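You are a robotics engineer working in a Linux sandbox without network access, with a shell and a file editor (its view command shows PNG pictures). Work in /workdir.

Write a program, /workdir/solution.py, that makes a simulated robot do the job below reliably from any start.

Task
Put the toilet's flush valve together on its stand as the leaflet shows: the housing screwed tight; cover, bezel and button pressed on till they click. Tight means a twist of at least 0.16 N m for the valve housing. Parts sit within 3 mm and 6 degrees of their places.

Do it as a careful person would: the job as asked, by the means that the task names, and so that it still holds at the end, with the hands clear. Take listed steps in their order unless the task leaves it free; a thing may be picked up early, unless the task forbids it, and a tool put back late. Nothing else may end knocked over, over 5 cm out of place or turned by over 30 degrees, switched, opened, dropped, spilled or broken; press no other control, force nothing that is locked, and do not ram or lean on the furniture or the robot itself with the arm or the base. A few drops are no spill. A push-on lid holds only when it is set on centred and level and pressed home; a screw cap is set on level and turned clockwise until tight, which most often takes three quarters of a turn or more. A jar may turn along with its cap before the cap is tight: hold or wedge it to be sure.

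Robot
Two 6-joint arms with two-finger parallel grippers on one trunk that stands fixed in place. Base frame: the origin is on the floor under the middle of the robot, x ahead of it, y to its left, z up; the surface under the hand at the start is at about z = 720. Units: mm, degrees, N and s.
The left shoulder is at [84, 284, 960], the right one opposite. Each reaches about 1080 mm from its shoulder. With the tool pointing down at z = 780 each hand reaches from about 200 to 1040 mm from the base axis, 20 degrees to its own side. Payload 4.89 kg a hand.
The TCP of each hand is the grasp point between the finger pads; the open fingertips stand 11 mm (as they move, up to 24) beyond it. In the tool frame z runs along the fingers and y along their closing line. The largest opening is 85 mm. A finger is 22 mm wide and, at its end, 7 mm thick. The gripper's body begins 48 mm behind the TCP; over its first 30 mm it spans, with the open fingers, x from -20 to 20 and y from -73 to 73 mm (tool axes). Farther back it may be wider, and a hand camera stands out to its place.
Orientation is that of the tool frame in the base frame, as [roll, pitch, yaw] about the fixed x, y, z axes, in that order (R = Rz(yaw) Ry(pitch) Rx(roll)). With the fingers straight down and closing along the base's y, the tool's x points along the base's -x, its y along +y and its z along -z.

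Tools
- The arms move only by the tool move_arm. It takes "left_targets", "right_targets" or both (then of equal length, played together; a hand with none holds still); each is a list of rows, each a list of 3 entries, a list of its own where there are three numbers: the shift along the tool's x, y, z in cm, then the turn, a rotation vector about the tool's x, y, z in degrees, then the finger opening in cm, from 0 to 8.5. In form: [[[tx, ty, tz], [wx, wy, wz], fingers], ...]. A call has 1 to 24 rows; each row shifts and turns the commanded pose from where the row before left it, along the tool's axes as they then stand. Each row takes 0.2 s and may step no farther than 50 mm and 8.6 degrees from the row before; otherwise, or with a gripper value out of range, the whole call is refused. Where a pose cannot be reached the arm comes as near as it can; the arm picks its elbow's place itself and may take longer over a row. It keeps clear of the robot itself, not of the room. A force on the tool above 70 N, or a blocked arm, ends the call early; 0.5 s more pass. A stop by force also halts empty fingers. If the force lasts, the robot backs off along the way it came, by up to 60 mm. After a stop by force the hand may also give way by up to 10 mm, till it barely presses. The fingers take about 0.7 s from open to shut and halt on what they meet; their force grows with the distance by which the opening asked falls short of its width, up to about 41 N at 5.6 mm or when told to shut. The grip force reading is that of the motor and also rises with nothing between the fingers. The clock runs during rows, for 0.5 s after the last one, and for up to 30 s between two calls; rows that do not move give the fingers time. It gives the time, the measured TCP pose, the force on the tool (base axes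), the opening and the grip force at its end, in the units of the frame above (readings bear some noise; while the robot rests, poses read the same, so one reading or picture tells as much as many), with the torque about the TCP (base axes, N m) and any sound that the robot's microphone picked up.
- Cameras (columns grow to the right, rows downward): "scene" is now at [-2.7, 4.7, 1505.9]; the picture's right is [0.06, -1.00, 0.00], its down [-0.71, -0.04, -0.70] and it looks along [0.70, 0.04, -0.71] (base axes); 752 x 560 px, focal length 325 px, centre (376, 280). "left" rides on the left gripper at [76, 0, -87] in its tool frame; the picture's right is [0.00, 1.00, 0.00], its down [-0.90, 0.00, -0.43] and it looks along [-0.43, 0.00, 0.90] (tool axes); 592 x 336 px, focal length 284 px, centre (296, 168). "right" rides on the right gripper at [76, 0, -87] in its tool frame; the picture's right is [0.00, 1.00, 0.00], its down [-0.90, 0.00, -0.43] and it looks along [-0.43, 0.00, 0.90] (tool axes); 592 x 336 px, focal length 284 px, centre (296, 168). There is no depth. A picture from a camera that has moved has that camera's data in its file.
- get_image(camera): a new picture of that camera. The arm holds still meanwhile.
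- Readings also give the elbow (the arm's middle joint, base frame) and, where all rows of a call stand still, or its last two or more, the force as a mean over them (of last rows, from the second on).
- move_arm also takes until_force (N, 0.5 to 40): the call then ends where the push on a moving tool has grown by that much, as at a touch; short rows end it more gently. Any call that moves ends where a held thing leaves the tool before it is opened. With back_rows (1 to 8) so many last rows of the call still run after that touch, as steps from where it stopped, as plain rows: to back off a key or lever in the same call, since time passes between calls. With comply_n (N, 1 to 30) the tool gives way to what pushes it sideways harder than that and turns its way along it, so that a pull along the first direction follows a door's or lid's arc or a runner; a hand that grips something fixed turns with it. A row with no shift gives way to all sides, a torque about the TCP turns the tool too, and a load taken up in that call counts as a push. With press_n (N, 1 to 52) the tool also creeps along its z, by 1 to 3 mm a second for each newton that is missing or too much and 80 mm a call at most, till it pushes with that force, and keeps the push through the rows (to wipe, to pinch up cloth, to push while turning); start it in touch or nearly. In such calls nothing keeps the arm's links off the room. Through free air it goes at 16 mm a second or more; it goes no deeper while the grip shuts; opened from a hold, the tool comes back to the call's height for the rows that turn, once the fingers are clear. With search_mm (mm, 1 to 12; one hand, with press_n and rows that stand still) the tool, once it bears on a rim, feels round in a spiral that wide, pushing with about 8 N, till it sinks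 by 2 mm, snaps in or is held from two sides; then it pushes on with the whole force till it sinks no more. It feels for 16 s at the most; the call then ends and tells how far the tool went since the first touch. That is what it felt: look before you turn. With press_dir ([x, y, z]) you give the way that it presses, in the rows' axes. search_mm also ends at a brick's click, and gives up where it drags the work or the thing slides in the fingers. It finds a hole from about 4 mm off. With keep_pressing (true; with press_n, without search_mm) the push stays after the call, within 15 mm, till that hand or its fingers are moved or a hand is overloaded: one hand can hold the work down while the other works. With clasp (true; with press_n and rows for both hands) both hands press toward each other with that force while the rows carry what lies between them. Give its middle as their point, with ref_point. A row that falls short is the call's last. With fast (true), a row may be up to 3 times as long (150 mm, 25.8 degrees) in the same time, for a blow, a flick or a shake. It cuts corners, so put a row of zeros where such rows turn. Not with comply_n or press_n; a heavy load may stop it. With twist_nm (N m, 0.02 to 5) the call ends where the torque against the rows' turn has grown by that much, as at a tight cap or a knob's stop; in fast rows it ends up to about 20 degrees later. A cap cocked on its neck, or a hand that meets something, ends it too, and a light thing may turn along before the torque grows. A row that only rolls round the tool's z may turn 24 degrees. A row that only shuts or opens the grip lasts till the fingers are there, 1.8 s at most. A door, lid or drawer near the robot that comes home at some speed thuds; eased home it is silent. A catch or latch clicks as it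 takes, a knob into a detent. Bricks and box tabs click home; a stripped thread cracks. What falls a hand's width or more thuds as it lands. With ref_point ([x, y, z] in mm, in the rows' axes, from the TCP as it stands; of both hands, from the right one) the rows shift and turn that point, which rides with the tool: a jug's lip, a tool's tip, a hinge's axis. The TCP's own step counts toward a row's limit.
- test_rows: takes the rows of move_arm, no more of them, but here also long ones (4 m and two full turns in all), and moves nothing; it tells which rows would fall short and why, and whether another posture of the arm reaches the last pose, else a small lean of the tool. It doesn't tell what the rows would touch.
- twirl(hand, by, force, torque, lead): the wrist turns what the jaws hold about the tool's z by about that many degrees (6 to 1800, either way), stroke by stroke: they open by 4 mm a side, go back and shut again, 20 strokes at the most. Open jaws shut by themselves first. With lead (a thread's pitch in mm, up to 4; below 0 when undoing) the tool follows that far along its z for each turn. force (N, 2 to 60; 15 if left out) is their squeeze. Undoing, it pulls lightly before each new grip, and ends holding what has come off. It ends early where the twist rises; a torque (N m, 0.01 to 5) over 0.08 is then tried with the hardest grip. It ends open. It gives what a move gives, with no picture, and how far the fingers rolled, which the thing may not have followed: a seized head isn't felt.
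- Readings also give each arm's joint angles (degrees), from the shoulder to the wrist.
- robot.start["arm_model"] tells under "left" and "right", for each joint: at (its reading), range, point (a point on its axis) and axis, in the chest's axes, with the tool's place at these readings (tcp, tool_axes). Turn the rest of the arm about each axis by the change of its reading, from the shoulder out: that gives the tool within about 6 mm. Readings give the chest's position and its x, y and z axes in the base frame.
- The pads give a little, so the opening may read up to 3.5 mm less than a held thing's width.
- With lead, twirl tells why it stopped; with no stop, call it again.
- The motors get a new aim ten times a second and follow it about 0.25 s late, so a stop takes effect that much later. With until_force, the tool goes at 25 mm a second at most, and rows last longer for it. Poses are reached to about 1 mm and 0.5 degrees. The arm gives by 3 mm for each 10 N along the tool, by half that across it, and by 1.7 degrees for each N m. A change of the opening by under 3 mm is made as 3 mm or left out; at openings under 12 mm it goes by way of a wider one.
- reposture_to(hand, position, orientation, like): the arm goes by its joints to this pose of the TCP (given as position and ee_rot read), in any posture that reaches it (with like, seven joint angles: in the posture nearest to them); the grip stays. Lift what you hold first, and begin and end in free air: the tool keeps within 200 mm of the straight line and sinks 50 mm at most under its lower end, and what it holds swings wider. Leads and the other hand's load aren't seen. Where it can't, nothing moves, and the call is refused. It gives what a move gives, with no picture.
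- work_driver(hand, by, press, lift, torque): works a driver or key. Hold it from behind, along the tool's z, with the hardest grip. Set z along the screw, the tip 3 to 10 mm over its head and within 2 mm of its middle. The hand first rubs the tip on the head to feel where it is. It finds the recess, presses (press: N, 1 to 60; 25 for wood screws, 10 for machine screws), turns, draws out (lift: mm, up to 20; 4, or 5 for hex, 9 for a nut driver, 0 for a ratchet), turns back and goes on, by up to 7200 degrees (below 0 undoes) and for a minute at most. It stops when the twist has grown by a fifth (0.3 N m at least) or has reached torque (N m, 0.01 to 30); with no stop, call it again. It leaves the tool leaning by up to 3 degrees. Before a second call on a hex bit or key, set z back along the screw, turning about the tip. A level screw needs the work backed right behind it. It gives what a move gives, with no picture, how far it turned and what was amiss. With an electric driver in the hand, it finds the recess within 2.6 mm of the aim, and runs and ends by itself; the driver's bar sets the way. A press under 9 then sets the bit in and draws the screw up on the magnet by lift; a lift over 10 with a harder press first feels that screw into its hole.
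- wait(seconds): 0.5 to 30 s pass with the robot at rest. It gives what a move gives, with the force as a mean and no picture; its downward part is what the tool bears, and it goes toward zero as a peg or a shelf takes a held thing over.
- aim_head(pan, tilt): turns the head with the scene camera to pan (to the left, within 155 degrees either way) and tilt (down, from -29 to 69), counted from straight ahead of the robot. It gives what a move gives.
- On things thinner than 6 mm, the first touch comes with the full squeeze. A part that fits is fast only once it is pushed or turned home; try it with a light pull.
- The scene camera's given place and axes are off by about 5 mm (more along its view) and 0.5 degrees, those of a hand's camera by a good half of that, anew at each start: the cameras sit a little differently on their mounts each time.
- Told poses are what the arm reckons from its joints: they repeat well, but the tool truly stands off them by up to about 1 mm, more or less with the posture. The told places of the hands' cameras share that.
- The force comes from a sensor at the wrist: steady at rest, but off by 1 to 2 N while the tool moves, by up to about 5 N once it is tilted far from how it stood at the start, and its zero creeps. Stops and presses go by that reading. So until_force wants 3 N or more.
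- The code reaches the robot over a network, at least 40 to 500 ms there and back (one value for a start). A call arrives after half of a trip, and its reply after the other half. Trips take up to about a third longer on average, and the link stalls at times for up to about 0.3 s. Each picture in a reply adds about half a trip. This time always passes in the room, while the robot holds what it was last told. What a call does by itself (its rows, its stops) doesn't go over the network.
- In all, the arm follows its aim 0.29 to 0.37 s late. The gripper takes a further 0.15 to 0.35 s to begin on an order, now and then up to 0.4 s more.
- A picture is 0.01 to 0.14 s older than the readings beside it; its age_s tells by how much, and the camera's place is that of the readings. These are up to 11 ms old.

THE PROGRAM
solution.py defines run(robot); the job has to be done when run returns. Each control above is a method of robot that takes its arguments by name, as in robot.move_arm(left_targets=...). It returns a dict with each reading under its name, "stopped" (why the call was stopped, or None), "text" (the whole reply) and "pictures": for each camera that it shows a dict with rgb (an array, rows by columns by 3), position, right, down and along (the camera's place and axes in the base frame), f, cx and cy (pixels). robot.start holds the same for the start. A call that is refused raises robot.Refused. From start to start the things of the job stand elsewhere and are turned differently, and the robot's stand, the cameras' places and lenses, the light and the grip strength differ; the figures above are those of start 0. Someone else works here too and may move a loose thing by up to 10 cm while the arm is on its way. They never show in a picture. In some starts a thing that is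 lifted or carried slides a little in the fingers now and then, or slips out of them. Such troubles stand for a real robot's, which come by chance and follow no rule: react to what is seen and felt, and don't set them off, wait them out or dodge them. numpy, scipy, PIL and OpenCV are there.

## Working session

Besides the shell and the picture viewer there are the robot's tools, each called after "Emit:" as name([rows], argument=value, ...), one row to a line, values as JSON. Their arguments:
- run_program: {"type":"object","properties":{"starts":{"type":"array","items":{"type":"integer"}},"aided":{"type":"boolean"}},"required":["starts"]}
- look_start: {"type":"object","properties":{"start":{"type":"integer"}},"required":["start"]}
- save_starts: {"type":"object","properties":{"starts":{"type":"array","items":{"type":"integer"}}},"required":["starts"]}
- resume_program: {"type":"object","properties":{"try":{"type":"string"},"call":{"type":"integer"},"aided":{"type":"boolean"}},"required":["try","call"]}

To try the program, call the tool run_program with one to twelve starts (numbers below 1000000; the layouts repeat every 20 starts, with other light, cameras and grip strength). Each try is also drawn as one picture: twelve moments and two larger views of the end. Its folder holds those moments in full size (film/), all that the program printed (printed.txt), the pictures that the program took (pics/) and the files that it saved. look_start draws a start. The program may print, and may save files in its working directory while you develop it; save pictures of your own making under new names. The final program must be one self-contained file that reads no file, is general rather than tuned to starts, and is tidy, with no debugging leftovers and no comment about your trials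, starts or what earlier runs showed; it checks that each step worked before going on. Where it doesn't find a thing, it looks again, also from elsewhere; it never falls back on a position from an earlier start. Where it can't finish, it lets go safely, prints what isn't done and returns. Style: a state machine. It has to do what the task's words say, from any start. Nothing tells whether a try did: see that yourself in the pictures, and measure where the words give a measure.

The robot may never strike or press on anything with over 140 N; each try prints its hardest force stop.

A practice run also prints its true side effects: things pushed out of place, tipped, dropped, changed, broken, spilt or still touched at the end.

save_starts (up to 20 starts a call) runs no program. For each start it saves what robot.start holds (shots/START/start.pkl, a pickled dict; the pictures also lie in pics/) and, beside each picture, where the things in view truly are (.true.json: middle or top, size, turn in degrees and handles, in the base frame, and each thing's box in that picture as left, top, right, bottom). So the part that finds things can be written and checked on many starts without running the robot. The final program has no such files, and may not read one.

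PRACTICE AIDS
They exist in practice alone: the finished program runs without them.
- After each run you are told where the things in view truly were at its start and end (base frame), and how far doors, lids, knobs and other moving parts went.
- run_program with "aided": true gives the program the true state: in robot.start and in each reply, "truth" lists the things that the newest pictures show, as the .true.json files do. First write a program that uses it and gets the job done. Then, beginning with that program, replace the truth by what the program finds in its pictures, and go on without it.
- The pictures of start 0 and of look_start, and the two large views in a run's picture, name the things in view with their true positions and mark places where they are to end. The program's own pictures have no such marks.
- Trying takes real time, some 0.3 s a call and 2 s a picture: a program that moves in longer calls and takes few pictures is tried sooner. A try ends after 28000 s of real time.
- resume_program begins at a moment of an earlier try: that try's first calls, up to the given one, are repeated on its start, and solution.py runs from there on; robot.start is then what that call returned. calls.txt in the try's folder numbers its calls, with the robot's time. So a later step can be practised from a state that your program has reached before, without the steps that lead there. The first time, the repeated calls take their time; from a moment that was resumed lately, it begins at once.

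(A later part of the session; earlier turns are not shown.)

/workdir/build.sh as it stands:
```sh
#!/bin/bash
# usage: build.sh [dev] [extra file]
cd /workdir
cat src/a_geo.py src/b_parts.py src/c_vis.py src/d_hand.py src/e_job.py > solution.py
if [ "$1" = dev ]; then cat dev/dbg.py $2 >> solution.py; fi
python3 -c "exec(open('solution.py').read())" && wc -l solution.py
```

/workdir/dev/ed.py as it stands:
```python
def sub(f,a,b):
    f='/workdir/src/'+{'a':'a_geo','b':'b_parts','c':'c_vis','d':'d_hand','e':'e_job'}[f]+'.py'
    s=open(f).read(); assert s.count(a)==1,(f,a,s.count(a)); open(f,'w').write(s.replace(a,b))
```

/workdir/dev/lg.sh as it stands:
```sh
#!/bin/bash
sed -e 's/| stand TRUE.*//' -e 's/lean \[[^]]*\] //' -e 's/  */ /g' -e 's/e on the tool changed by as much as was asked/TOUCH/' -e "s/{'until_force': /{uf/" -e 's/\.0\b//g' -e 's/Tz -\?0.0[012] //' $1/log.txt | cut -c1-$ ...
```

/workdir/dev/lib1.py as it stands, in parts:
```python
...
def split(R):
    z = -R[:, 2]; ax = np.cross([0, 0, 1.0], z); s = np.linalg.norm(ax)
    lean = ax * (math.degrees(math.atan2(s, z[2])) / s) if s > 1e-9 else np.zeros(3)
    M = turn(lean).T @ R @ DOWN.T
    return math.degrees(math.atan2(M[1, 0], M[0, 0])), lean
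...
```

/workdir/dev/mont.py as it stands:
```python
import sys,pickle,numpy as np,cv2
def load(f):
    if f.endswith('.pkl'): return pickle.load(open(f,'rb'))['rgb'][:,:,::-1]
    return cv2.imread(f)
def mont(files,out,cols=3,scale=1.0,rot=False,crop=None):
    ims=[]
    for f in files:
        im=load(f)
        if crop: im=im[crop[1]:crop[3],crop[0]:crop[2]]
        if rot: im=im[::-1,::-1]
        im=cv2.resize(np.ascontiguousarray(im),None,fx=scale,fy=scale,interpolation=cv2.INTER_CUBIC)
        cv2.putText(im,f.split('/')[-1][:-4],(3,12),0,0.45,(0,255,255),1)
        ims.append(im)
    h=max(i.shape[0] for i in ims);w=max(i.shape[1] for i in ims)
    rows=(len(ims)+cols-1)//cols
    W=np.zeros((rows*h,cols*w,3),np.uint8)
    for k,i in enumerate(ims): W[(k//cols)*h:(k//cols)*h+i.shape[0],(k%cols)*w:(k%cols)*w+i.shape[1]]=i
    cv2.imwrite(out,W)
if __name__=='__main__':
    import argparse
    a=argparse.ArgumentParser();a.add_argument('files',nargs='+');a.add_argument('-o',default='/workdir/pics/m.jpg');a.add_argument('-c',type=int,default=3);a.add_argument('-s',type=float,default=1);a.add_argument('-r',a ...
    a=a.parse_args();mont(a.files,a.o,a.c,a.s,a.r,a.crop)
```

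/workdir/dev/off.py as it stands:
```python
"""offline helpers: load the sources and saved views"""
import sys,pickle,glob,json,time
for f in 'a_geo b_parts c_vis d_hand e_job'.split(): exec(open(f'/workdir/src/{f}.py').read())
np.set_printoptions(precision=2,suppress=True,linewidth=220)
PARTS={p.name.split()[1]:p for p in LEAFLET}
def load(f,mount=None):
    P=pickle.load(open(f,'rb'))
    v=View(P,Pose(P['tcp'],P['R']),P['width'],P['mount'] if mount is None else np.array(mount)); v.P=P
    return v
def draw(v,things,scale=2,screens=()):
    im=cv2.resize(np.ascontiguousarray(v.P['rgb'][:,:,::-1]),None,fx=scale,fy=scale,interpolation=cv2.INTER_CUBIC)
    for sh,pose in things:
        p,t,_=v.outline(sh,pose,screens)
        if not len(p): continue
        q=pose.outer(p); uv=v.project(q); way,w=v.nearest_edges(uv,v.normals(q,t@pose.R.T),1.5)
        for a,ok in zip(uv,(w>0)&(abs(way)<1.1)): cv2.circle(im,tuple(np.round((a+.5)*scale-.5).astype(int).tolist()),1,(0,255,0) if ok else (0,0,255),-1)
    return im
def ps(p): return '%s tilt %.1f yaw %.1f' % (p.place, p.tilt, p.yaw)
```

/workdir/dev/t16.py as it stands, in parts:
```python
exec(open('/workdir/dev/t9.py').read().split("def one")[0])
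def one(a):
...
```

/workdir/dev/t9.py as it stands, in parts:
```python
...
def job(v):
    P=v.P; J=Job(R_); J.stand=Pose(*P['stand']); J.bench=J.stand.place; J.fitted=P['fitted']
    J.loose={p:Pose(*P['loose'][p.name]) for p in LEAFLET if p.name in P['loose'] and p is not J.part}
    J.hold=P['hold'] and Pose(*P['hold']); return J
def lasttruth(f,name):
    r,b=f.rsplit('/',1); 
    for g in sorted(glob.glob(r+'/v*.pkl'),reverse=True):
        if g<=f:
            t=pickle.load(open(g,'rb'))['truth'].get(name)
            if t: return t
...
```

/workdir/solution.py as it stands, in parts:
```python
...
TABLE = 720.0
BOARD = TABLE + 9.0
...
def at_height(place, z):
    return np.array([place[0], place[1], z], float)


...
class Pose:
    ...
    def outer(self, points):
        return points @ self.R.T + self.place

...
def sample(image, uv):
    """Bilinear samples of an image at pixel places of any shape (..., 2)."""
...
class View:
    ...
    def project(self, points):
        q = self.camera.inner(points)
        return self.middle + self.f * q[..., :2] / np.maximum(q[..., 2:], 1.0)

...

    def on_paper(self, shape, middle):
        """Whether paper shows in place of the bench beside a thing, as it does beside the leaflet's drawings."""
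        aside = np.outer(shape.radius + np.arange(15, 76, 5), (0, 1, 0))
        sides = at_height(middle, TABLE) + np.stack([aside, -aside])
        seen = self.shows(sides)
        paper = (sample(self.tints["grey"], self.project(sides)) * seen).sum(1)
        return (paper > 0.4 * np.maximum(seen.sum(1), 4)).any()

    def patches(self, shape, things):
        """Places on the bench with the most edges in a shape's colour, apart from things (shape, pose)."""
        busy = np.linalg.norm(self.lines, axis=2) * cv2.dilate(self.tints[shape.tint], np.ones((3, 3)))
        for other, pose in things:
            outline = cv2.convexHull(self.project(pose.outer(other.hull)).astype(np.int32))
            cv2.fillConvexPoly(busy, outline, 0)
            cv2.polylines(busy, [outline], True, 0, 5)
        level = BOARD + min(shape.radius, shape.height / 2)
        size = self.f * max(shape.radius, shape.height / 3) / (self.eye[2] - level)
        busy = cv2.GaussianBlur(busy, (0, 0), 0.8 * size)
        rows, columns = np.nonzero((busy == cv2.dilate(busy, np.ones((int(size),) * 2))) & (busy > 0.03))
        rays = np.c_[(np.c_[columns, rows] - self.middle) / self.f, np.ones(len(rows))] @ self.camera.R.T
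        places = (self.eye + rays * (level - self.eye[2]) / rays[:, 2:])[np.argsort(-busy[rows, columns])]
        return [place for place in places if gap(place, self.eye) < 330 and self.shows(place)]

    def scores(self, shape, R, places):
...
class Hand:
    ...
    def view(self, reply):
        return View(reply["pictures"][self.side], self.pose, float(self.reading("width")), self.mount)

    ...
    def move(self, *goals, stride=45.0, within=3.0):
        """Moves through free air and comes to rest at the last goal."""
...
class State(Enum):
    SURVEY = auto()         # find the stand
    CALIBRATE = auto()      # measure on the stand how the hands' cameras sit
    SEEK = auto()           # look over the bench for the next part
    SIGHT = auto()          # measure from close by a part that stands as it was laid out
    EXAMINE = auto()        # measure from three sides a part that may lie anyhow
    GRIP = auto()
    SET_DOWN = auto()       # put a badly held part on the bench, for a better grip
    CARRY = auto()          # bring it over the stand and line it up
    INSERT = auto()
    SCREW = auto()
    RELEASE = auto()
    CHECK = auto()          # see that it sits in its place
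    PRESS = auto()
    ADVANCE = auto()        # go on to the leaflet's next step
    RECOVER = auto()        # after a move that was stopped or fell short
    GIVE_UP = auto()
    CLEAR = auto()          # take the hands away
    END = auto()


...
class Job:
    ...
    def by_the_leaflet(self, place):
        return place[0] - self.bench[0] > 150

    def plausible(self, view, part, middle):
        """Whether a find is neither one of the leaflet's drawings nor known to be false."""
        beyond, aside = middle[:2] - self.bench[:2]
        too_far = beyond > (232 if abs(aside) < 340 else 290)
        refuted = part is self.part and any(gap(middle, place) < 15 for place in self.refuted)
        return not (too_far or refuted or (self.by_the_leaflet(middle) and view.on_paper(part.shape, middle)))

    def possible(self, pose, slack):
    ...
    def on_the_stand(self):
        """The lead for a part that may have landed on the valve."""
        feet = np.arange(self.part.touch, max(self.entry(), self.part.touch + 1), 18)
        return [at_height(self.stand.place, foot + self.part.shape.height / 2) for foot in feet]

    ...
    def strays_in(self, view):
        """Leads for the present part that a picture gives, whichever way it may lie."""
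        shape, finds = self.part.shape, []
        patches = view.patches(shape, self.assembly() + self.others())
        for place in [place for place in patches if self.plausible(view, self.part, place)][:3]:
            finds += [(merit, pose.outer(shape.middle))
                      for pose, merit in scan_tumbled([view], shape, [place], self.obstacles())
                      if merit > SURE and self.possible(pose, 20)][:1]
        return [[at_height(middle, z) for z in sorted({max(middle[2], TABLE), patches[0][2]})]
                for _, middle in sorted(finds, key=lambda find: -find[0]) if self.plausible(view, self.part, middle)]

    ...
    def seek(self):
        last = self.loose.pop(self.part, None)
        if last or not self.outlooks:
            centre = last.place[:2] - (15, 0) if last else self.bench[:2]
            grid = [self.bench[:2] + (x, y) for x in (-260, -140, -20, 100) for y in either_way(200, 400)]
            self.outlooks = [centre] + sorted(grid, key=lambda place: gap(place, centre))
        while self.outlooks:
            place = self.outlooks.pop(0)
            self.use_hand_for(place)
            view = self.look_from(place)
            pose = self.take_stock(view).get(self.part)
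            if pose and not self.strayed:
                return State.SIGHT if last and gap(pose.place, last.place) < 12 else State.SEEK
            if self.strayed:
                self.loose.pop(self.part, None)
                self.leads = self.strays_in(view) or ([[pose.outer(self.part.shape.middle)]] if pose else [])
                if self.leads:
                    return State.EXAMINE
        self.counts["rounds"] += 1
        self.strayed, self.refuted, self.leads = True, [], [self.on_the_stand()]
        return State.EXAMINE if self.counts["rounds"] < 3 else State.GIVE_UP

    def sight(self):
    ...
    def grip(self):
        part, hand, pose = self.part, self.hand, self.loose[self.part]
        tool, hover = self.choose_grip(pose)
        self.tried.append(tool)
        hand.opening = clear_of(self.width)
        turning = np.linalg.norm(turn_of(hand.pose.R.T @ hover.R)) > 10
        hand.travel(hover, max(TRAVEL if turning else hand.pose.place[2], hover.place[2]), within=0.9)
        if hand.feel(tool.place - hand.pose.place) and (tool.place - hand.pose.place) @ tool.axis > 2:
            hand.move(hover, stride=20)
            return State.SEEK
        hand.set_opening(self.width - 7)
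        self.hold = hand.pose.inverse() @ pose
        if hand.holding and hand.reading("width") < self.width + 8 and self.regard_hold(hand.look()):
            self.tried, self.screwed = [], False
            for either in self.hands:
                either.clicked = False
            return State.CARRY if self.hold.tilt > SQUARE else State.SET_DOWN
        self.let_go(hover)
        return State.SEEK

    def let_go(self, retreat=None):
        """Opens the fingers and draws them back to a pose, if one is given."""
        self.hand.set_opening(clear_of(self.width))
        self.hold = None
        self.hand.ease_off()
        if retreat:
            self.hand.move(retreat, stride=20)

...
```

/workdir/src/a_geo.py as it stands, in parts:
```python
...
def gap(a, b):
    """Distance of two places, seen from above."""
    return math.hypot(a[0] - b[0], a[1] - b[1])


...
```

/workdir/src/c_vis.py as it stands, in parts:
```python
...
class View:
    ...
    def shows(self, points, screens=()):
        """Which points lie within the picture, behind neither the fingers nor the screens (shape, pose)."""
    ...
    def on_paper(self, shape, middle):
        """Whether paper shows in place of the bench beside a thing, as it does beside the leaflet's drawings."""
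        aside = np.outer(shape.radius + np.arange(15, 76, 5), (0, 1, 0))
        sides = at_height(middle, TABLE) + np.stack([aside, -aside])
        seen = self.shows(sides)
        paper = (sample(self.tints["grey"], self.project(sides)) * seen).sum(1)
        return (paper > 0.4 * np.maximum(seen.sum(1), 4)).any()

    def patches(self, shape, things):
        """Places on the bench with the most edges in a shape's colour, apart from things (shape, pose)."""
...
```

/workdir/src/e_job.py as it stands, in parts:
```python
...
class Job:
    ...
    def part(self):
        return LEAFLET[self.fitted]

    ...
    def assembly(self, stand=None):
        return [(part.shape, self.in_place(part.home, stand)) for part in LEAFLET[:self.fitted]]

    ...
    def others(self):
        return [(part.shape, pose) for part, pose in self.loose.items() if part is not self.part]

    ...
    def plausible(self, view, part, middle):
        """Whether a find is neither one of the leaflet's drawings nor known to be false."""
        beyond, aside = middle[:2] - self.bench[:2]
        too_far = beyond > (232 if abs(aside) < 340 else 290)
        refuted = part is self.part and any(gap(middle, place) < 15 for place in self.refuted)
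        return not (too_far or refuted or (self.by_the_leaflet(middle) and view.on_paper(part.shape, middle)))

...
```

```bash
cd /workdir; R=runs/033_start53; python3 dev/mont.py $R/v05[1-9]_seek_housing.pkl -c 3 -s 0.85; cat > dev/t11.py <<'E'
exec(open('/workdir/dev/t9.py').read().split("def one")[0])
for f in sys.argv[2:]:
    v=load(f); J=job(v); J.bench=np.array(eval(sys.argv[1])); sh=J.part.shape; t=lasttruth(f,J.part.name); c=np.array(t['centre'])
    P=v.patches(sh,J.assembly()+J.others())
    print(f[-24:],'vis',v.shows(c),'eye',v.eye.round(), [(p.round().tolist(),J.plausible(v,J.part,p)) for p in P if gap(p,c)<60], 'rank',[i for i,p in enumerate([p for p in P if J.plausible(v,J.part,p)]) if gap(p,c)<60],'paper',v.on_paper(sh,c))
E
OMP_NUM_THREADS=1 python3 dev/t11.py "[671,-30,720]" $R/v05[1-9]_seek_housing.pkl
```

```text
53/v051_seek_housing.pkl vis True eye [ 581.  -30. 1021.] [] rank [] paper False
53/v052_seek_housing.pkl vis True eye [ 576.  -29. 1021.] [] rank [] paper False
53/v053_seek_housing.pkl vis True eye [ 695.  -29. 1020.] [([919.0, -112.0, 758.0], False)] rank [] paper False
53/v054_seek_housing.pkl vis False eye [ 456.  -28. 1022.] [] rank [] paper True
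53/v055_seek_housing.pkl vis True eye [ 575. -228. 1020.] [] rank [] paper False
53/v056_seek_housing.pkl vis False eye [ 575.  171. 1025.] [] rank [] paper False
53/v057_seek_housing.pkl vis False eye [ 696. -228. 1021.] [([929.0, -145.0, 758.0], False)] rank [] paper False
53/v058_seek_housing.pkl vis True eye [ 694.  170. 1025.] [] rank [] paper True
53/v059_seek_housing.pkl vis False eye [ 457. -229. 1021.] [] rank [] paper False
```

View /workdir/pics/m.jpg

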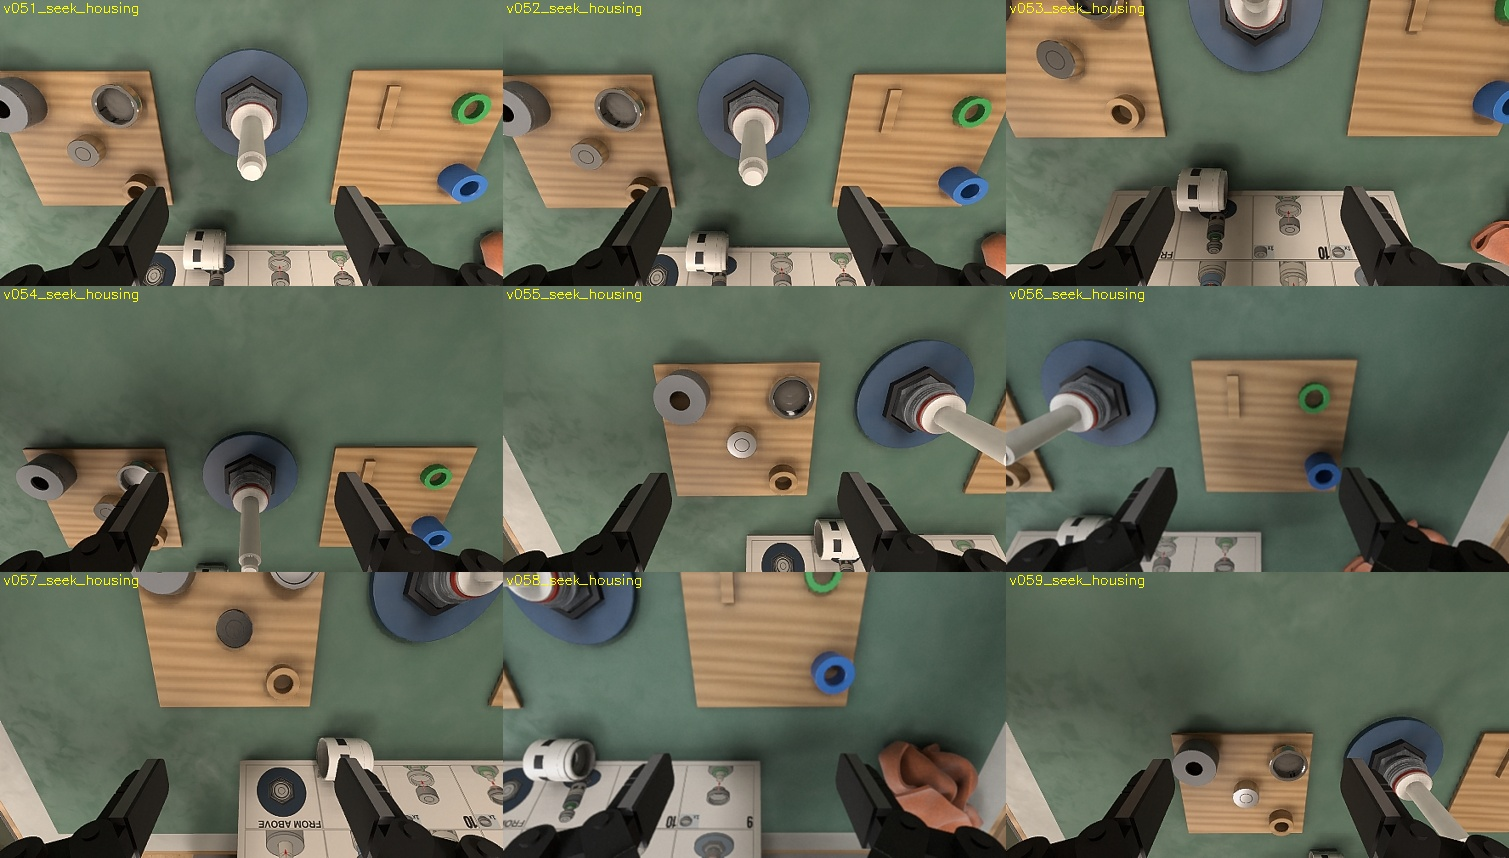

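```bash
cd /workdir; python3 dev/seq.py runs/033_start43 runs/033_start50; dev/lg.sh runs/033_start50 200 | awk '/DROP valve housing/{f=1} f{print}' | grep -vE "stock|strays|tumbled 1|stand " | head -32; python3 - <<'E'
import glob,pickle
last=None
for f in sorted(glob.glob('/workdir/runs/033_start50/v*.pkl')):
    t=pickle.load(open(f,'rb'))['truth'].get('valve piston')
    if t:
        k=(tuple(round(x/3) for x in t['centre']),t['tilt'])
        if k!=last: print(f[-26:],t['centre'],t['tilt'])
        last=k
last=None
for f in sorted(glob.glob('/workdir/runs/033_start43/v*.pkl')):
    t=pickle.load(open(f,'rb'))['truth'].get('flush button')
    if t:
        k=(tuple(round(x/3) for x in t['centre']),t['tilt'])
        if k!=last: print(f[-26:],t['centre'],t['tilt'])
        last=k
E
```

```text
033_start43 2574s maxF 3 piston:G | seat mid@(81,170,752)t0 ksGc!?XkXGcIr? | seal late@(-8,139,731)t0 ksGc!?XkXGkXGcIr? | piston late@(22,-151,741)t91 ksGc!?XkXGkXGkXGkXGkXGkXGDXGDXGcIr? | housing over@(43,-211,758)t90 ksGc!?XkXGDXGDXGcIWr? | float mid@(90,269,744)t0 ksGc!kXGkXGcIr? | cover low@(0,0,833)t0 ksGc!?P | ring mid@(-14,269,735)t0 ksGc!kXGcIr? | bezel over@(-337,-398,13)t180 kXkXGDXGc!?XkXXkXXkXkXkXkXkXkXkXkXkXkXkXkXXkXkXkXkXkXkXkXk#
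033_start50 2496s maxF 4 seat:G | seat late@(206,100,749)t88 ksGc!?XkXkXkXkXkXkXkXkXGDXGDXGcIr? | seal low@(1,1,779)t1 ksGc!? | piston mid@(191,22,737)t98 ksGc!?XkXkXGDXGcIr? | housing over@(379,-188,750)t93 ksGc!?XkXXkXkXXkXkXkXkXkXkXXkXkXkXkXkXkXkXkXkXXkXk#
DROP valve housing over 10 12
 1040.3 r n3 w51 -> [683.4 19.1 952.7] yaw -0.1 F [-0.1 -0.1 -0.2] w 50.8 TRUE [1060, -170, 750] yaw -159 tilt 93 z [708, 793]
RECOVER valve housing
 1041.5 r n2 w51 -> [683.3 19.1 952.7] yaw -0.1 F [-0.2 0.1 -0.1] w 50.8 TRUE [1064, -168, 750] yaw -159 tilt 93 z [708, 792]
 1043.3 r n2 w78 -> [683.3 19.1 952.7] yaw -0.1 F [-0.2 0.1 0.1] w 77.9 TRUE [1064, -168, 750] yaw -159 tilt 93 z [708, 792]
 1044.4 r n2 w78 -> [683.2 19.1 952.8] yaw -0.1 F [-0.3 0. 0. ] w 77.9 TRUE [1064, -168, 750] yaw -159 tilt 93 z [708, 792]
CHECK valve housing
 1046.2 r n2 w85 -> [705. 18.2 919.6] yaw 0.4 F [-0.1 -0.2 -0.1] w 84.8 TRUE [1064, -168, 750] yaw -159 tilt 93 z [708, 792]
 PIC v129_check_housing TRUE [1064, -168, 750] yaw -159 tilt 93 z [708, 792] 
 check [683.32 19.45 764.02] tilt 1.3 yaw -0.1 0.21
EXAMINE valve housing
 1048.2 r n4 w85 -> [684.9 20.1 980.9] yaw -0.1 F [ 0. -0.2 -0.2] w 84.8 TRUE [1064, -168, 750] yaw -159 tilt 93 z [708, 792]
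 PIC v130_examine_housing TRUE [1064, -168, 750] yaw -159 tilt 93 z [708, 792] 
 1051.4 r n11 w85 -> [684.9 18.6 981. ] yaw 64.9 F [-0.5 0.1 -0.4] w 84.8 TRUE [1064, -168, 750] yaw -159 tilt 93 z [708, 792]
 PIC v131_examine_housing TRUE [1064, -168, 750] yaw -159 tilt 93 z [708, 792] 
 1056.4 r n20 w85 -> [685.2 19. 981.3] yaw -65.3 F [-0.3 0. -0.5] w 84.8 TRUE [1064, -168, 750] yaw -159 tilt 93 z [708, 792]
 PIC v132_examine_housing TRUE [1064, -168, 750] yaw -159 tilt 93 z [708, 792] 
 tumbled 3 [685. 19. 907.] [684. 14.1 813.2] t131 0.26 | [681.4 27.5 789. ] t30 0.28 | [674.9 26.8 789.9] t17 0.28
SEEK valve housing
 1076.8 r n11 w85 -> [670.2 18.9 935.4] yaw 0.1 F [-0.2 0.2 0. ] w 84.8 TRUE [1064, -168, 750] yaw -159 tilt 93 z [708, 792]
 PIC v133_seek_housing TRUE [1064, -168, 750] yaw -159 tilt 93 z [708, 792] 
 1081 r n2 w85 -> [661.3 23.5 935. ] yaw 0.1 F [-0.1 0.3 -0.5] w 84.8 TRUE [1064, -168, 750] yaw -159 tilt 93 z [708, 792]
 PIC v134_seek_housing TRUE [1064, -168, 750] yaw -159 tilt 93 z [708, 792] 
 1086 r n4 w85 -> [780.5 23.3 934.5] yaw 0.1 F [-0.1 0.2 -0.1] w 84.8 TRUE [1064, -168, 750] yaw -159 tilt 93 z [708, 792]
 PIC v135_seek_housing TRUE [1064, -168, 750] yaw -159 tilt 93 z [708, 792] 
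 1090.2 r n7 w85 -> [541.8 24.5 935.1] yaw -0 F [0. 0.1 0.3] w 84.8 TRUE [1064, -168, 750] yaw -159 tilt 93 z [708, 792]
 PIC v136_seek_housing TRUE [1064, -168, 750] yaw -159 tilt 93 z [708, 792] 
 1095.3 r n7 w85 -> [ 660.5 -177.3 934.3] yaw 0.1 F [-0.1 0.3 -0.2] w 84.8 TRUE [1064, -168, 750] yaw -159 tilt 93 z [708, 792]
 PIC v137_seek_housing TRUE [1064, -168, 750] yaw -159 tilt 93 z [708, 792] 
 1101.1 r n9 w85 -> [ 519.2 -459.1 960.1] yaw 0.1 F [ 0.3 -0.1 -0.4] w 84.8 TRUE [1064, -168, 750] yaw -159 tilt 93 z [708, 792]
 1103.4 l n8 w85 -> [661.2 222.8 934.2] yaw 0.1 F [-0.1 0.3 -1. ] w 85.1 TRUE [1064, -168, 750] yaw -159 tilt 93 z [708, 792]
 PIC v138_seek_housing TRUE [1064, -168, 750] yaw -159 tilt 93 z [708, 792] 
art50/v000_survey_seat.pkl [787.0, -140.0, 787.0] 0
art50/v101_grip_piston.pkl [787.0, -140.0, 788.0] 0
rt50/v102_check_piston.pkl [876.0, 42.0, 737.0] 98
50/v120_examine_piston.pkl [507.0, -96.0, 775.0] 0
art50/v123_grip_piston.pkl [507.0, -97.0, 776.0] 1
rt50/v124_carry_piston.pkl [685.0, 21.0, 848.0] 1
rt50/v125_check_piston.pkl [686.0, 20.0, 820.0] 0
t50/v129_check_housing.pkl [666.0, 33.0, 825.0] 26
art43/v000_survey_seat.pkl [725.0, -246.0, 738.0] 0
rt43/v044_check_piston.pkl [727.0, -250.0, 738.0] 0
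t43/v086_check_housing.pkl [729.0, -293.0, 738.0] 0
```

```bash
cd /workdir; cat src/a_geo.py src/d_hand.py; sed -n 272,282p src/e_job.py; cat dev/x_drop.py dev/x_resume.py
```

```text
"""Puts the toilet's flush valve together on its stand.

The hand cameras find the stand and the parts by matching their known outlines with the edges in a
picture. A state machine then takes the parts in the leaflet's order: seek, grip, carry, insert,
screw or press home, check. Lengths are in mm, angles in degrees, forces in N, twists in N m.
"""
import math
from collections import Counter
from dataclasses import dataclass
from enum import Enum, auto
from itertools import product

import cv2
import numpy as np
from scipy.spatial.transform import Rotation

TABLE = 720.0
BOARD = TABLE + 9.0
UP = np.array([0.0, 0.0, 1.0])
FINGERS_DOWN = np.diag([-1.0, 1.0, -1.0])


# ---------------------------------------------------------------------------------------- geometry

def turn(vector):
    """Rotation matrix of a rotation vector."""
    return Rotation.from_rotvec(np.asarray(vector, float), degrees=True).as_matrix()


def turn_of(R):
    """Rotation vector of a rotation matrix."""
    return Rotation.from_matrix(R).as_rotvec(degrees=True)


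def arc(start, end):
    """The shortest rotation vector that takes one direction to another."""
    side = np.cross(start, end)
    size = np.linalg.norm(side)
    return side / max(size, 1e-9) * math.degrees(math.atan2(size, start @ end))


def attitude(yaw, lean=(0, 0, 0)):
    """The tool's axes with the fingers down, turned by a yaw and then leant over."""
    return turn(lean) @ turn(yaw * UP) @ FINGERS_DOWN


def yaw_and_lean(R):
    """The inverse of attitude."""
    lean = arc(UP, -R[:, 2])
    flat = turn(lean).T @ R @ FINGERS_DOWN
    return math.degrees(math.atan2(flat[1, 0], flat[0, 0])), lean


def gap(a, b):
    """Distance of two places, seen from above."""
    return math.hypot(a[0] - b[0], a[1] - b[1])


def at_height(place, z):
    return np.array([place[0], place[1], z], float)


def either_way(*sizes):
    """Zero, then each size with both signs."""
    return [0] + [sign * size for size in sizes for sign in (1, -1)]


def slab(start, ray, low, high):
    """Where along rays a coordinate enters and leaves a range."""
    ray = np.where(np.abs(ray) < 1e-9, 1e-9, ray)
    a, b = (low - start) / ray, (high - start) / ray
    return np.minimum(a, b), np.maximum(a, b)


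class Pose:
    """A place and an orientation."""

    def __init__(self, place, R=None):
        self.place = np.array(place, float)
        self.R = np.eye(3) if R is None else R

    def __matmul__(self, other):
        return Pose(self.outer(other.place), self.R @ other.R)

    def inverse(self):
        return Pose(-self.place @ self.R, self.R.T)

    def outer(self, points):
        return points @ self.R.T + self.place

    def inner(self, points):
        return (points - self.place) @ self.R

    def shifted(self, shift):
        return Pose(self.place + shift, self.R)

    def turned(self, vector, pivot):
        R = turn(vector)
        return Pose(pivot + R @ (self.place - pivot), R @ self.R)

    def resembles(self, other):
        return gap(self.place, other.place) < 20 and np.linalg.norm(turn_of(self.R.T @ other.R)) < 28

    @property
    def axis(self):
        return self.R[:, 2]

    @property
    def tilt(self):
        return math.degrees(math.acos(np.clip(self.R[2, 2], -1, 1)))

    @property
    def yaw(self):
        return yaw_and_lean(self.R @ FINGERS_DOWN)[0]


def circle(radius, z, count):
    """Points and tangents round the z axis."""
    a = np.linspace(0, 2 * np.pi, count, endpoint=False) + 0.05
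    return np.c_[radius * np.cos(a), radius * np.sin(a), np.full(count, z)], np.c_[-np.sin(a), np.cos(a), 0 * a]


class Shape:
    """A body round the z axis, with its foot at z = 0, as a camera sees it.

    tubes and nuts are its round and six-sided pieces (inner and outer radius, bottom, top); circles and
    hexagons are its sharp edges (radius, height); faces are circles on its plain faces, for the colour."""

    FLATS = np.array([[0.0, 1.0, 0.0], [0.866, 0.5, 0.0], [0.866, -0.5, 0.0]])

    def __init__(self, tint, tubes, circles, faces, nuts=(), hexagons=(), chrome=False):
        self.tint, self.tubes, self.nuts, self.chrome = tint, tubes, nuts, chrome
        self.radius = max(piece[1] for piece in [*tubes, *nuts])
        self.height = max(piece[3] for piece in [*tubes, *nuts])
        self.middle = UP * self.height / 2
        lines = [circle(r, z, int(np.clip(3 * r, 30, 120))) for r, z in circles]
        along = np.linspace(-0.5, 0.5, 12)
        for flat, z in hexagons:
            for side in range(6):
                R = turn(60 * side * UP)
                lines.append((np.c_[along * flat, np.full(12, flat), np.full(12, z)] @ R.T, np.tile(R[:, 0], (12, 1))))
        self.lines = lines
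        self.faces = np.vstack([circle(r, z, 12)[0] for r, z in faces])
        self.hull = np.vstack([circle(outer * scale, z, 24)[0]
                               for pieces, scale in ((tubes, 1.0), (nuts, 1.15))
                               for _, outer, bottom, top in pieces
                               for z in np.linspace(bottom, top, 2 + int(top - bottom) // 15)])

    def hides(self, points, eye):
        """Which of the points the body hides from an eye; all in the body's frame."""
        ray = eye - points
        points = points + ray / np.linalg.norm(ray, axis=1, keepdims=True)
        hidden = np.zeros(len(points), bool)
        a = (ray[:, :2] ** 2).sum(1) + 1e-9
        nearest = -(points[:, :2] * ray[:, :2]).sum(1) / a
        miss = ((points[:, :2] + nearest[:, None] * ray[:, :2]) ** 2).sum(1)
        for k, (inner, outer, bottom, top) in enumerate([*self.tubes, *self.nuts]):
            is_round = k < len(self.tubes)
            if is_round:
                half = np.sqrt(np.maximum((outer - 0.3) ** 2 - miss, 0) / a)
                spans = [(nearest - half, nearest + half)]
            else:
                spans = [slab(points @ n, ray @ n, 0.3 - outer, outer - 0.3) for n in self.FLATS]
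            spans.append(slab(points[:, 2], ray[:, 2], bottom + 0.2, top - 0.2))
            enter = np.maximum(np.max([span[0] for span in spans], 0), 0)
            leave = np.minimum(np.min([span[1] for span in spans], 0), 1)
            ends = points + np.stack([enter, leave])[..., None] * ray
            off_axis = np.hypot(ends[..., 0], ends[..., 1]) if is_round else np.abs(ends @ self.FLATS.T).max(-1)
            hidden |= (enter < leave) & ((off_axis.max(0) > inner + 0.3) | (inner == 0))
        return hidden

    def mirrors_the_bench(self, pose):
        """Chrome on its side does, and then does not show all of its edges."""
        return self.chrome and abs(pose.axis[2]) < 0.8

    def skin(self, pose, eye):
        """Points in the base frame at which an eye sees the body's colour. Chrome has it only where it faces up."""
        seen = ~self.hides(self.faces, pose.inner(eye))
        if self.chrome:
            across = self.faces[:, :2] / self.radius
            seen &= np.where(np.hypot(*across.T) > 0.99, across @ pose.R[2, :2], abs(pose.axis[2])) > 0.55
        return pose.outer(self.faces[seen])

    def edges(self, eye):
        """Points and tangents of the edges and silhouettes that an eye sees; all in the body's frame.

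        Edges that fall on one another count once."""
        lines = list(self.lines)
        reach, bearing = math.hypot(eye[0], eye[1]), math.atan2(eye[1], eye[0])
        for _, r, bottom, top in self.tubes:
            if top - bottom > 9 and r + 3 < reach:
                z = np.arange(bottom + 1.5, top - 1.0, 2.5)
                for a in (bearing - math.acos(r / reach), bearing + math.acos(r / reach)):
                    lines.append((np.c_[0 * z + r * math.cos(a), 0 * z + r * math.sin(a), z], np.tile(UP, (len(z), 1))))
        points, tangents = np.vstack([line[0] for line in lines]), np.vstack([line[1] for line in lines])
        seen = np.flatnonzero(~self.hides(points, eye))
        rays = points[seen] - eye
        cells = np.round(rays / np.linalg.norm(rays, axis=1, keepdims=True) * np.linalg.norm(eye - self.middle) / 2)
        seen = np.sort(seen[np.unique(cells @ (1, 1e3, 1e6), return_index=True)[1]])
        return points[seen], tangents[seen]

    def span(self, pose):
        """The lowest and the highest z of the body at a pose."""
        rise, slope = pose.axis[2], math.hypot(*pose.axis[:2])
        heights = [z * rise + sign * piece[1] * slope
                   for piece in [*self.tubes, *self.nuts] for z in piece[2:] for sign in (-1, 1)]
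        return pose.place[2] + min(heights), pose.place[2] + max(heights)


# ------------------------------------------------------------------------------------------- hands

WIDE = 85.0
TRAVEL = TABLE + 215.0      # height of the TCP of an empty hand on its way
STILL = (np.zeros(3), np.zeros(3))
GRIPPER_BODY = np.array([[(-20, -73, -78), (20, 73, -48)], [(-45, -45, -250), (45, 45, -78)],
                         [(0, -26, -130), (104, 26, -66)]], float)


class Mishap(Exception):
    """A move did not end as planned."""


def clear_of(width):
    """The opening at which the fingers pass by a thing."""
    return width + min(20.0, 0.6 * width)


def room(tool, opening, points):
    """The least distance between points and the gripper on its way along its fingers to a pose."""
    boxes = np.concatenate([finger_boxes(opening), GRIPPER_BODY])
    low, high = boxes.min(1), boxes.max(1)
    low[:, 2] = -300
    local = tool.inner(points)[:, None]
    outside = np.maximum(low - local, local - high)
    return (np.linalg.norm(np.maximum(outside, 0), axis=2) + np.minimum(outside.max(2), 0)).min()


def hulls(things):
    """Points all over things (shape, pose)."""
    return [pose.outer(shape.hull) for shape, pose in things]


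def wall_behind(points):
    """Points on a wall that touches the given ones from behind and leans back as the leaflet does."""
    y, z = (grid.ravel() for grid in np.meshgrid(np.arange(-120, 121, 12), np.arange(TABLE, TABLE + 270, 12)))
    return np.c_[(points @ (1, 0, -0.5)).max() + 0.5 * z, points[:, 1].mean() + y, z]


def roomiest(tools, opening, clouds, margin=6.0):
    """The first of the tool's poses that keeps a margin from clouds of points, else the best."""
    if not clouds:
        return tools[0]
    points = np.vstack(clouds)
    return max(tools, key=lambda tool: min(room(tool, opening, points), margin))


class Hand:
    """One arm with its gripper and its camera."""

    def __init__(self, robot, side):
        self.robot, self.side = robot, side
        self.outward = 1 if side == "left" else -1
        self.shoulder = np.array([84.0, 284.0 * self.outward])
        self.reply = robot.start
        self.opening = WIDE
        self.mount = np.zeros(6)
        self.clicked = False

    def reading(self, name):
        return np.array(self.reply[f"{self.side}_{name}"], float)

    @property
    def pose(self):
        return Pose(self.reading("position"),
                    Rotation.from_euler("xyz", self.reading("ee_rot"), degrees=True).as_matrix())

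    @property
    def yaw(self):
        return yaw_and_lean(self.pose.R)[0]

    @property
    def holding(self):
        return self.reading("width") > self.opening + 2.5

    def view(self, reply):
        return View(reply["pictures"][self.side], self.pose, float(self.reading("width")), self.mount)

    def look(self):
        return self.view(self.robot.get_image(camera=self.side))

    def play(self, steps, **options):
        """Plays steps, each a shift and a turn in the tool's axes. Tells whether they were stopped."""
        rows = [[(shift / 10).tolist(), twist.tolist(), self.opening / 10] for shift, twist in steps]
        for first in range(0, len(rows), 24):
            self.reply = self.robot.move_arm(**{f"{self.side}_targets": rows[first:first + 24]}, **options)
            self.clicked |= any(sound in str(self.reply.get("heard")) for sound in ("snap", "click"))
            if self.reply["stopped"]:
                return True
        return False

    def steps_through(self, goals, stride=45.0):
        """Steps on straight lines from the present pose through the goals."""
        steps, here = [], self.pose
        for goal in goals:
            (yaw, lean), (last_yaw, last_lean) = yaw_and_lean(here.R), yaw_and_lean(goal.R)
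            way, R = goal.place - here.place, here.R
            count = math.ceil(max(np.linalg.norm(way) / stride, 1e-6,
                                  math.hypot(last_yaw - yaw, np.linalg.norm(last_lean - lean)) / 7.0))
            for share in np.arange(1, count + 1) / count:
                after = attitude(yaw + share * (last_yaw - yaw), lean + share * (last_lean - lean))
                steps.append((way @ R / count, turn_of(R.T @ after)))
                R = after
            here = goal
        return steps

    def move(self, *goals, stride=45.0, within=3.0):
        """Moves through free air and comes to rest at the last goal."""
        for way in (goals, goals[-1:], goals[-1:]):
            if self.play(self.steps_through(way, stride) + [STILL]):
                raise Mishap(self.reply["stopped"])
            if np.linalg.norm(self.reading("ft_force")) > 12:
                raise Mishap(f"the {self.side} hand has met something")
            miss = np.linalg.norm(self.pose.place - goals[-1].place)
            if not within < miss < 30:
                break
        if miss > max(within, 4.0):
            raise Mishap(f"the {self.side} hand cannot reach {goals[-1].place.round()}")

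    def travel(self, goal, height=TRAVEL, within=3.0):
        """Goes up to a height, across, and from there to the goal."""
        here = self.pose
        way = [Pose(at_height(here.place, height), here.R)] if here.place[2] < height - 3 else []
        if goal.place[2] < height - 3:
            way.append(Pose(at_height(goal.place, height), goal.R))
        self.move(*way, goal, within=within)

    def feel(self, shift, force=6.0):
        """Goes slowly by a shift, or until it touches something. Tells whether it did."""
        return self.play(self.steps_through([self.pose.shifted(shift)], 3.0), until_force=force)

    def set_opening(self, opening):
        if opening != self.opening:
            self.opening = opening
            self.play([STILL] * 2)

    def roll(self, angle, stride, rise=0.0, **options):
        """Draws back by rise and turns about the fingers' axis, clockwise. Tells whether it was stopped."""
        count = max(math.ceil(abs(angle) / stride), 1)
        back = [(-UP * rise, np.zeros(3))] if rise else []
        return self.play(back + [(np.zeros(3), UP * angle / count)] * count + [STILL], **options)

    def ease_off(self):
        """Takes back the push that a pressing call has left behind."""
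        for _ in range(3):
            push = self.reading("ft_force")[2]
            if push > 4:
                self.play([(-UP * (0.55 * push + 1.0), np.zeros(3)), STILL])

    def rise(self):
        """Goes straight up to the height for travelling, and there points the fingers down."""
        self.travel(Pose(at_height(self.pose.place, max(TRAVEL, self.pose.place[2])), attitude(self.yaw)), within=10)

    def park(self):
        goal = Pose([520, 460 * self.outward, TRAVEL + 25], FINGERS_DOWN)
        if gap(self.pose.place, goal.place) > 10:
            self.travel(goal, within=10)


        untried = [tool for tool in tools if not any(tool.resembles(other) for other in self.tried)]
        tool = roomiest(untried or tools, opening, hulls(self.obstacles()) + walls)
        top = max(self.skyline(pose.place, pose.place, 62), shape.span(pose)[1]) + 12 + 50 * abs(tool.R[2, 1])
        return tool, tool.shifted(tool.axis * ((top - tool.place[2]) / tool.axis[2] - tip_reach(opening)))

    def tool_for(self, foot, yaw=0.0):
        """The tool's pose that puts the held part upright on the stand's axis, its foot at a height."""
        R = attitude(yaw, arc(attitude(yaw) @ self.hold.axis, UP))
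        if self.part.shape.nuts:
            R = turn(((self.stand.yaw - Pose(UP, R @ self.hold.R).yaw + 30) % 60 - 30) * UP) @ R
        return Pose(at_height(self.stand.place, foot) - R @ self.hold.place, R)

import random as _rnd
_play3 = Hand.play
def _play_drop(self, steps, **o):
    J = _D['job']
    if _D['state'] == 'carry' and J.hold and self is J.hand:
        if 'plan' not in _D:
            r = _D['rnd'] = _rnd.Random(int(1000 * J.bench[0]))
            _D['plan'] = {p: r.choice(['mid', 'mid', 'late', 'late', 'over', 'low', 'low']) for p in LEAFLET}
            _log('PLAN', list(_D['plan'].values()))
        how, n = _D['plan'].get(J.part), len(steps)
        k = None
        if n > 4 and how == 'mid': k = _D['rnd'].randrange(0, max(n - 5, 1))
        if n > 4 and how == 'late': k = _D['rnd'].randrange(max(n - 6, 0), n - 3)
        if n > 4 and how == 'over': k = n - 2
        if n <= 4 and how == 'low': k = 0
        if k is not None:
            del _D['plan'][J.part]
            _log('DROP', J.part.name, how, k, n)
            rows = [[(s / 10).tolist(), t.tolist(), (self.opening if i < k else min(WIDE, J.width + 14)) / 10] for i, (s, t) in enumerate((list(steps) + [STILL] * 3)[:k + 4])]
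            self.reply = self.robot.move_arm(**{f"{self.side}_targets": rows})
            _play3(self, [STILL] * 3)
            self.reply = dict(self.reply, stopped='forced drop')
            return True
    return _play3(self, steps, **o)
Hand.play = _play_drop

_KNOWN = {(702, 5): (0, [685.1, -29.5], [-0.497, -2.654, -0.165, -0.086, 0.113, 0.009], [-0.715, 0.95, -4.41, -0.158, 0.038, -0.025]),
          (701, 37): (3, [665, 120], [-1.248, 4.985, -3.412, -0.325, 0.2, 0.154], [3.256, -2.618, 0.645, 0.021, 0.004, -0.216]),
          (635, -80): (8, [635, -80], [-2.656, -1.359, -4.274, 0.013, -0.016, 0.026], [-1.996, -0.101, 3.406, 0.007, 0.011, -0.059])}
def _survey(self):
    _D['job'] = self
    for key, (n, st, r, l) in _KNOWN.items():
        for h in self.hands:
            if gap(h.pose.place, key) < 4:
                self.fitted = n; self.stand = Pose(at_height(st, TABLE)); self.bench = self.stand.place; self.hand = h
                self.hands[0].mount, self.hands[1].mount = np.array(r), np.array(l); self.calibrated = list(self.hands)
                self.strayed, self.loose[self.part] = True, Pose(at_height(h.pose.place, TABLE)); self.counts[State.CARRY] = 1
                return State.CHECK if n == 8 else State.SEEK
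Job.survey = _survey
```

```bash
cd /workdir; cp -r src src_033; cat > /tmp/e.py <<'E'
exec(open('/workdir/dev/ed.py').read())
sub('c','''    def on_paper(self, shape, middle):
        """Whether paper shows in place of the bench beside a thing, as it does beside the leaflet's drawings."""
        aside = np.outer(shape.radius + np.arange(15, 76, 5), (0, 1, 0))
        sides = at_height(middle, TABLE) + np.stack([aside, -aside])
        seen = self.shows(sides)
        paper = (sample(self.tints["grey"], self.project(sides)) * seen).sum(1)
        return (paper > 0.4 * np.maximum(seen.sum(1), 4)).any()

    def patches(self, shape, things):
        """Places on the bench with the most edges in a shape's colour, apart from things (shape, pose)."""
        busy = np.linalg.norm(self.lines, axis=2) * cv2.dilate(self.tints[shape.tint], np.ones((3, 3)))
''','''    def on_paper_or_cloth(self, shape, middle):
        """Whether paper, or cloth in the shape's own colour, shows in place of the bench beside a find."""
        aside = np.outer(shape.radius + np.arange(15, 76, 5), (0, 1, 0))
        sides = at_height(middle, TABLE) + np.stack([aside, -aside])
        seen = self.shows(sides)
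        covered = sample(np.maximum(self.tints["grey"], self.tints[shape.tint]), self.project(sides)) * seen
        return (covered.sum(1) > 0.4 * np.maximum(seen.sum(1), 4)).any()

    def patches(self, shape, things, within):
        """Places within an area that show the most edges in a shape's colour, apart from things (shape, pose)."""
        level = BOARD + min(shape.radius, shape.height / 2)
        pixels = np.dstack(np.meshgrid(*map(np.arange, self.size)))
        rays = np.dstack([(pixels - self.middle) / self.f, np.ones(pixels.shape[:2])]) @ self.camera.R.T
        places = self.eye + rays * (level - self.eye[2]) / rays[..., 2:]
        busy = np.linalg.norm(self.lines, axis=2) * cv2.dilate(self.tints[shape.tint], np.ones((3, 3))) * within(places)
''')
sub('c','''        level = BOARD + min(shape.radius, shape.height / 2)
        size = self.f''','''        size = self.f''')
sub('c','''        rows, columns = np.nonzero((busy == cv2.dilate(busy, np.ones((int(size),) * 2))) & (busy > 0.03))
        rays = np.c_[(np.c_[columns, rows] - self.middle) / self.f, np.ones(len(rows))] @ self.camera.R.T
        places = (self.eye + rays * (level - self.eye[2]) / rays[:, 2:])[np.argsort(-busy[rows, columns])]
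        return [place for place in places if gap(place, self.eye) < 330 and self.shows(place)]
''','''        tops = (busy == cv2.dilate(busy, np.ones((int(size),) * 2))) & (busy > 0.03)
        return [place for place in places[tops][np.argsort(-busy[tops])]
                if gap(place, self.eye) < 330 and self.shows(place)]
''')
sub('e','''    def plausible(self, view, part, middle):
        """Whether a find is neither one of the leaflet's drawings nor known to be false."""
        beyond, aside = middle[:2] - self.bench[:2]
        too_far = beyond > (232 if abs(aside) < 340 else 290)
        refuted = part is self.part and any(gap(middle, place) < 15 for place in self.refuted)
        return not (too_far or refuted or (self.by_the_leaflet(middle) and view.on_paper(part.shape, middle)))
''','''    def on_the_bench(self, places):
        """Which of some places lie before the leaflet or beside it."""
        way = places - self.bench
        return way[..., 0] < np.where(np.abs(way[..., 1]) < 340, 235, 290)

    def plausible(self, view, part, middle):
        """Whether a find is neither a drawing in the leaflet nor a fold in the towel, nor known to be false."""
        refuted = part is self.part and any(gap(middle, place) < 15 for place in self.refuted)
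        lookalike = self.by_the_leaflet(middle) and view.on_paper_or_cloth(part.shape, middle)
        return self.on_the_bench(middle) and not refuted and not lookalike
''')
sub('e','view.patches(shape, self.assembly() + self.others())','view.patches(shape, self.assembly() + self.others(), self.on_the_bench)')
sub('e','''        self.strayed, self.refuted, self.leads = True, [], [self.on_the_stand()]
        return State.EXAMINE if self.counts["rounds"] < 3 else State.GIVE_UP
''','''        self.strayed, self.refuted = True, []
        return State.CHECK if self.counts["rounds"] < 3 else State.GIVE_UP
''')
sub('e','''            hand.move(hover, stride=20)
            return State.SEEK
''','''            hand.move(hover, stride=20)
            return State.RECOVER
''')
sub('e','''        self.let_go(hover)
        return State.SEEK
''','''        self.let_go(hover)
        return State.RECOVER
''')
sub('e','''    RECOVER = auto()        # after a move that was stopped or fell short''','''    RECOVER = auto()        # after a missed grip, a lost part, or a move that was stopped or fell short''')
E
python3 /tmp/e.py; ./build.sh; awk 'length>120' solution.py; grep -n "on_the_stand\|on_paper\|patches" src/* dev/dbg.py dev/t10.py; cat dev/t10.py; cat dev/off.py
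```

```text
1328 solution.py
src/c_vis.py:115:    def on_paper_or_cloth(self, shape, middle):
src/c_vis.py:123:    def patches(self, shape, things, within):
src/e_job.py:122:        lookalike = self.by_the_leaflet(middle) and view.on_paper_or_cloth(part.shape, middle)
src/e_job.py:132:    def on_the_stand(self):
src/e_job.py:203:        patches = view.patches(shape, self.assembly() + self.others(), self.on_the_bench)
src/e_job.py:204:        for place in [place for place in patches if self.plausible(view, self.part, place)][:3]:
src/e_job.py:208:        return [[at_height(middle, z) for z in sorted({max(middle[2], TABLE), patches[0][2]})]
src/e_job.py:534:        self.strayed, self.leads = True, [self.on_the_stand()]
exec(open('/workdir/dev/t9.py').read().split("if __name__")[0])
rows=[]
for r,k in [(a.split(':')[0],int(a.split(':')[1])) for a in sys.argv[1:]]:
    vs=[load(glob.glob('runs/%s/v%03d*'%(r,k+j))[0]) for j in range(3)]; J=job(vs[0]); sh=J.part.shape
    p,m=scan_tumbled(vs,sh,[at_height(vs[0].tool.place,740)],J.obstacles())[0]
    print(r,k,p.outer(sh.middle),sh.span(p),p.axis,[(round(v.merit(sh,p,J.obstacles()),2),len(v.outline(sh,p,J.obstacles())[0])) for v in vs])
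    rows.append(np.hstack([draw(v,[(sh,p)],1,J.obstacles()) for v in vs]))
cv2.imwrite('pics/m.jpg',np.vstack(rows))
"""offline helpers: load the sources and saved views"""
import sys,pickle,glob,json,time
for f in 'a_geo b_parts c_vis d_hand e_job'.split(): exec(open(f'/workdir/src/{f}.py').read())
np.set_printoptions(precision=2,suppress=True,linewidth=220)
PARTS={p.name.split()[1]:p for p in LEAFLET}
def load(f,mount=None):
    P=pickle.load(open(f,'rb'))
    v=View(P,Pose(P['tcp'],P['R']),P['width'],P['mount'] if mount is None else np.array(mount)); v.P=P
    return v
def draw(v,things,scale=2,screens=()):
    im=cv2.resize(np.ascontiguousarray(v.P['rgb'][:,:,::-1]),None,fx=scale,fy=scale,interpolation=cv2.INTER_CUBIC)
    for sh,pose in things:
        p,t,_=v.outline(sh,pose,screens)
        if not len(p): continue
        q=pose.outer(p); uv=v.project(q); way,w=v.nearest_edges(uv,v.normals(q,t@pose.R.T),1.5)
        for a,ok in zip(uv,(w>0)&(abs(way)<1.1)): cv2.circle(im,tuple(np.round((a+.5)*scale-.5).astype(int).tolist()),1,(0,255,0) if ok else (0,0,255),-1)
    return im
def ps(p): return '%s tilt %.1f yaw %.1f' % (p.place, p.tilt, p.yaw)
```

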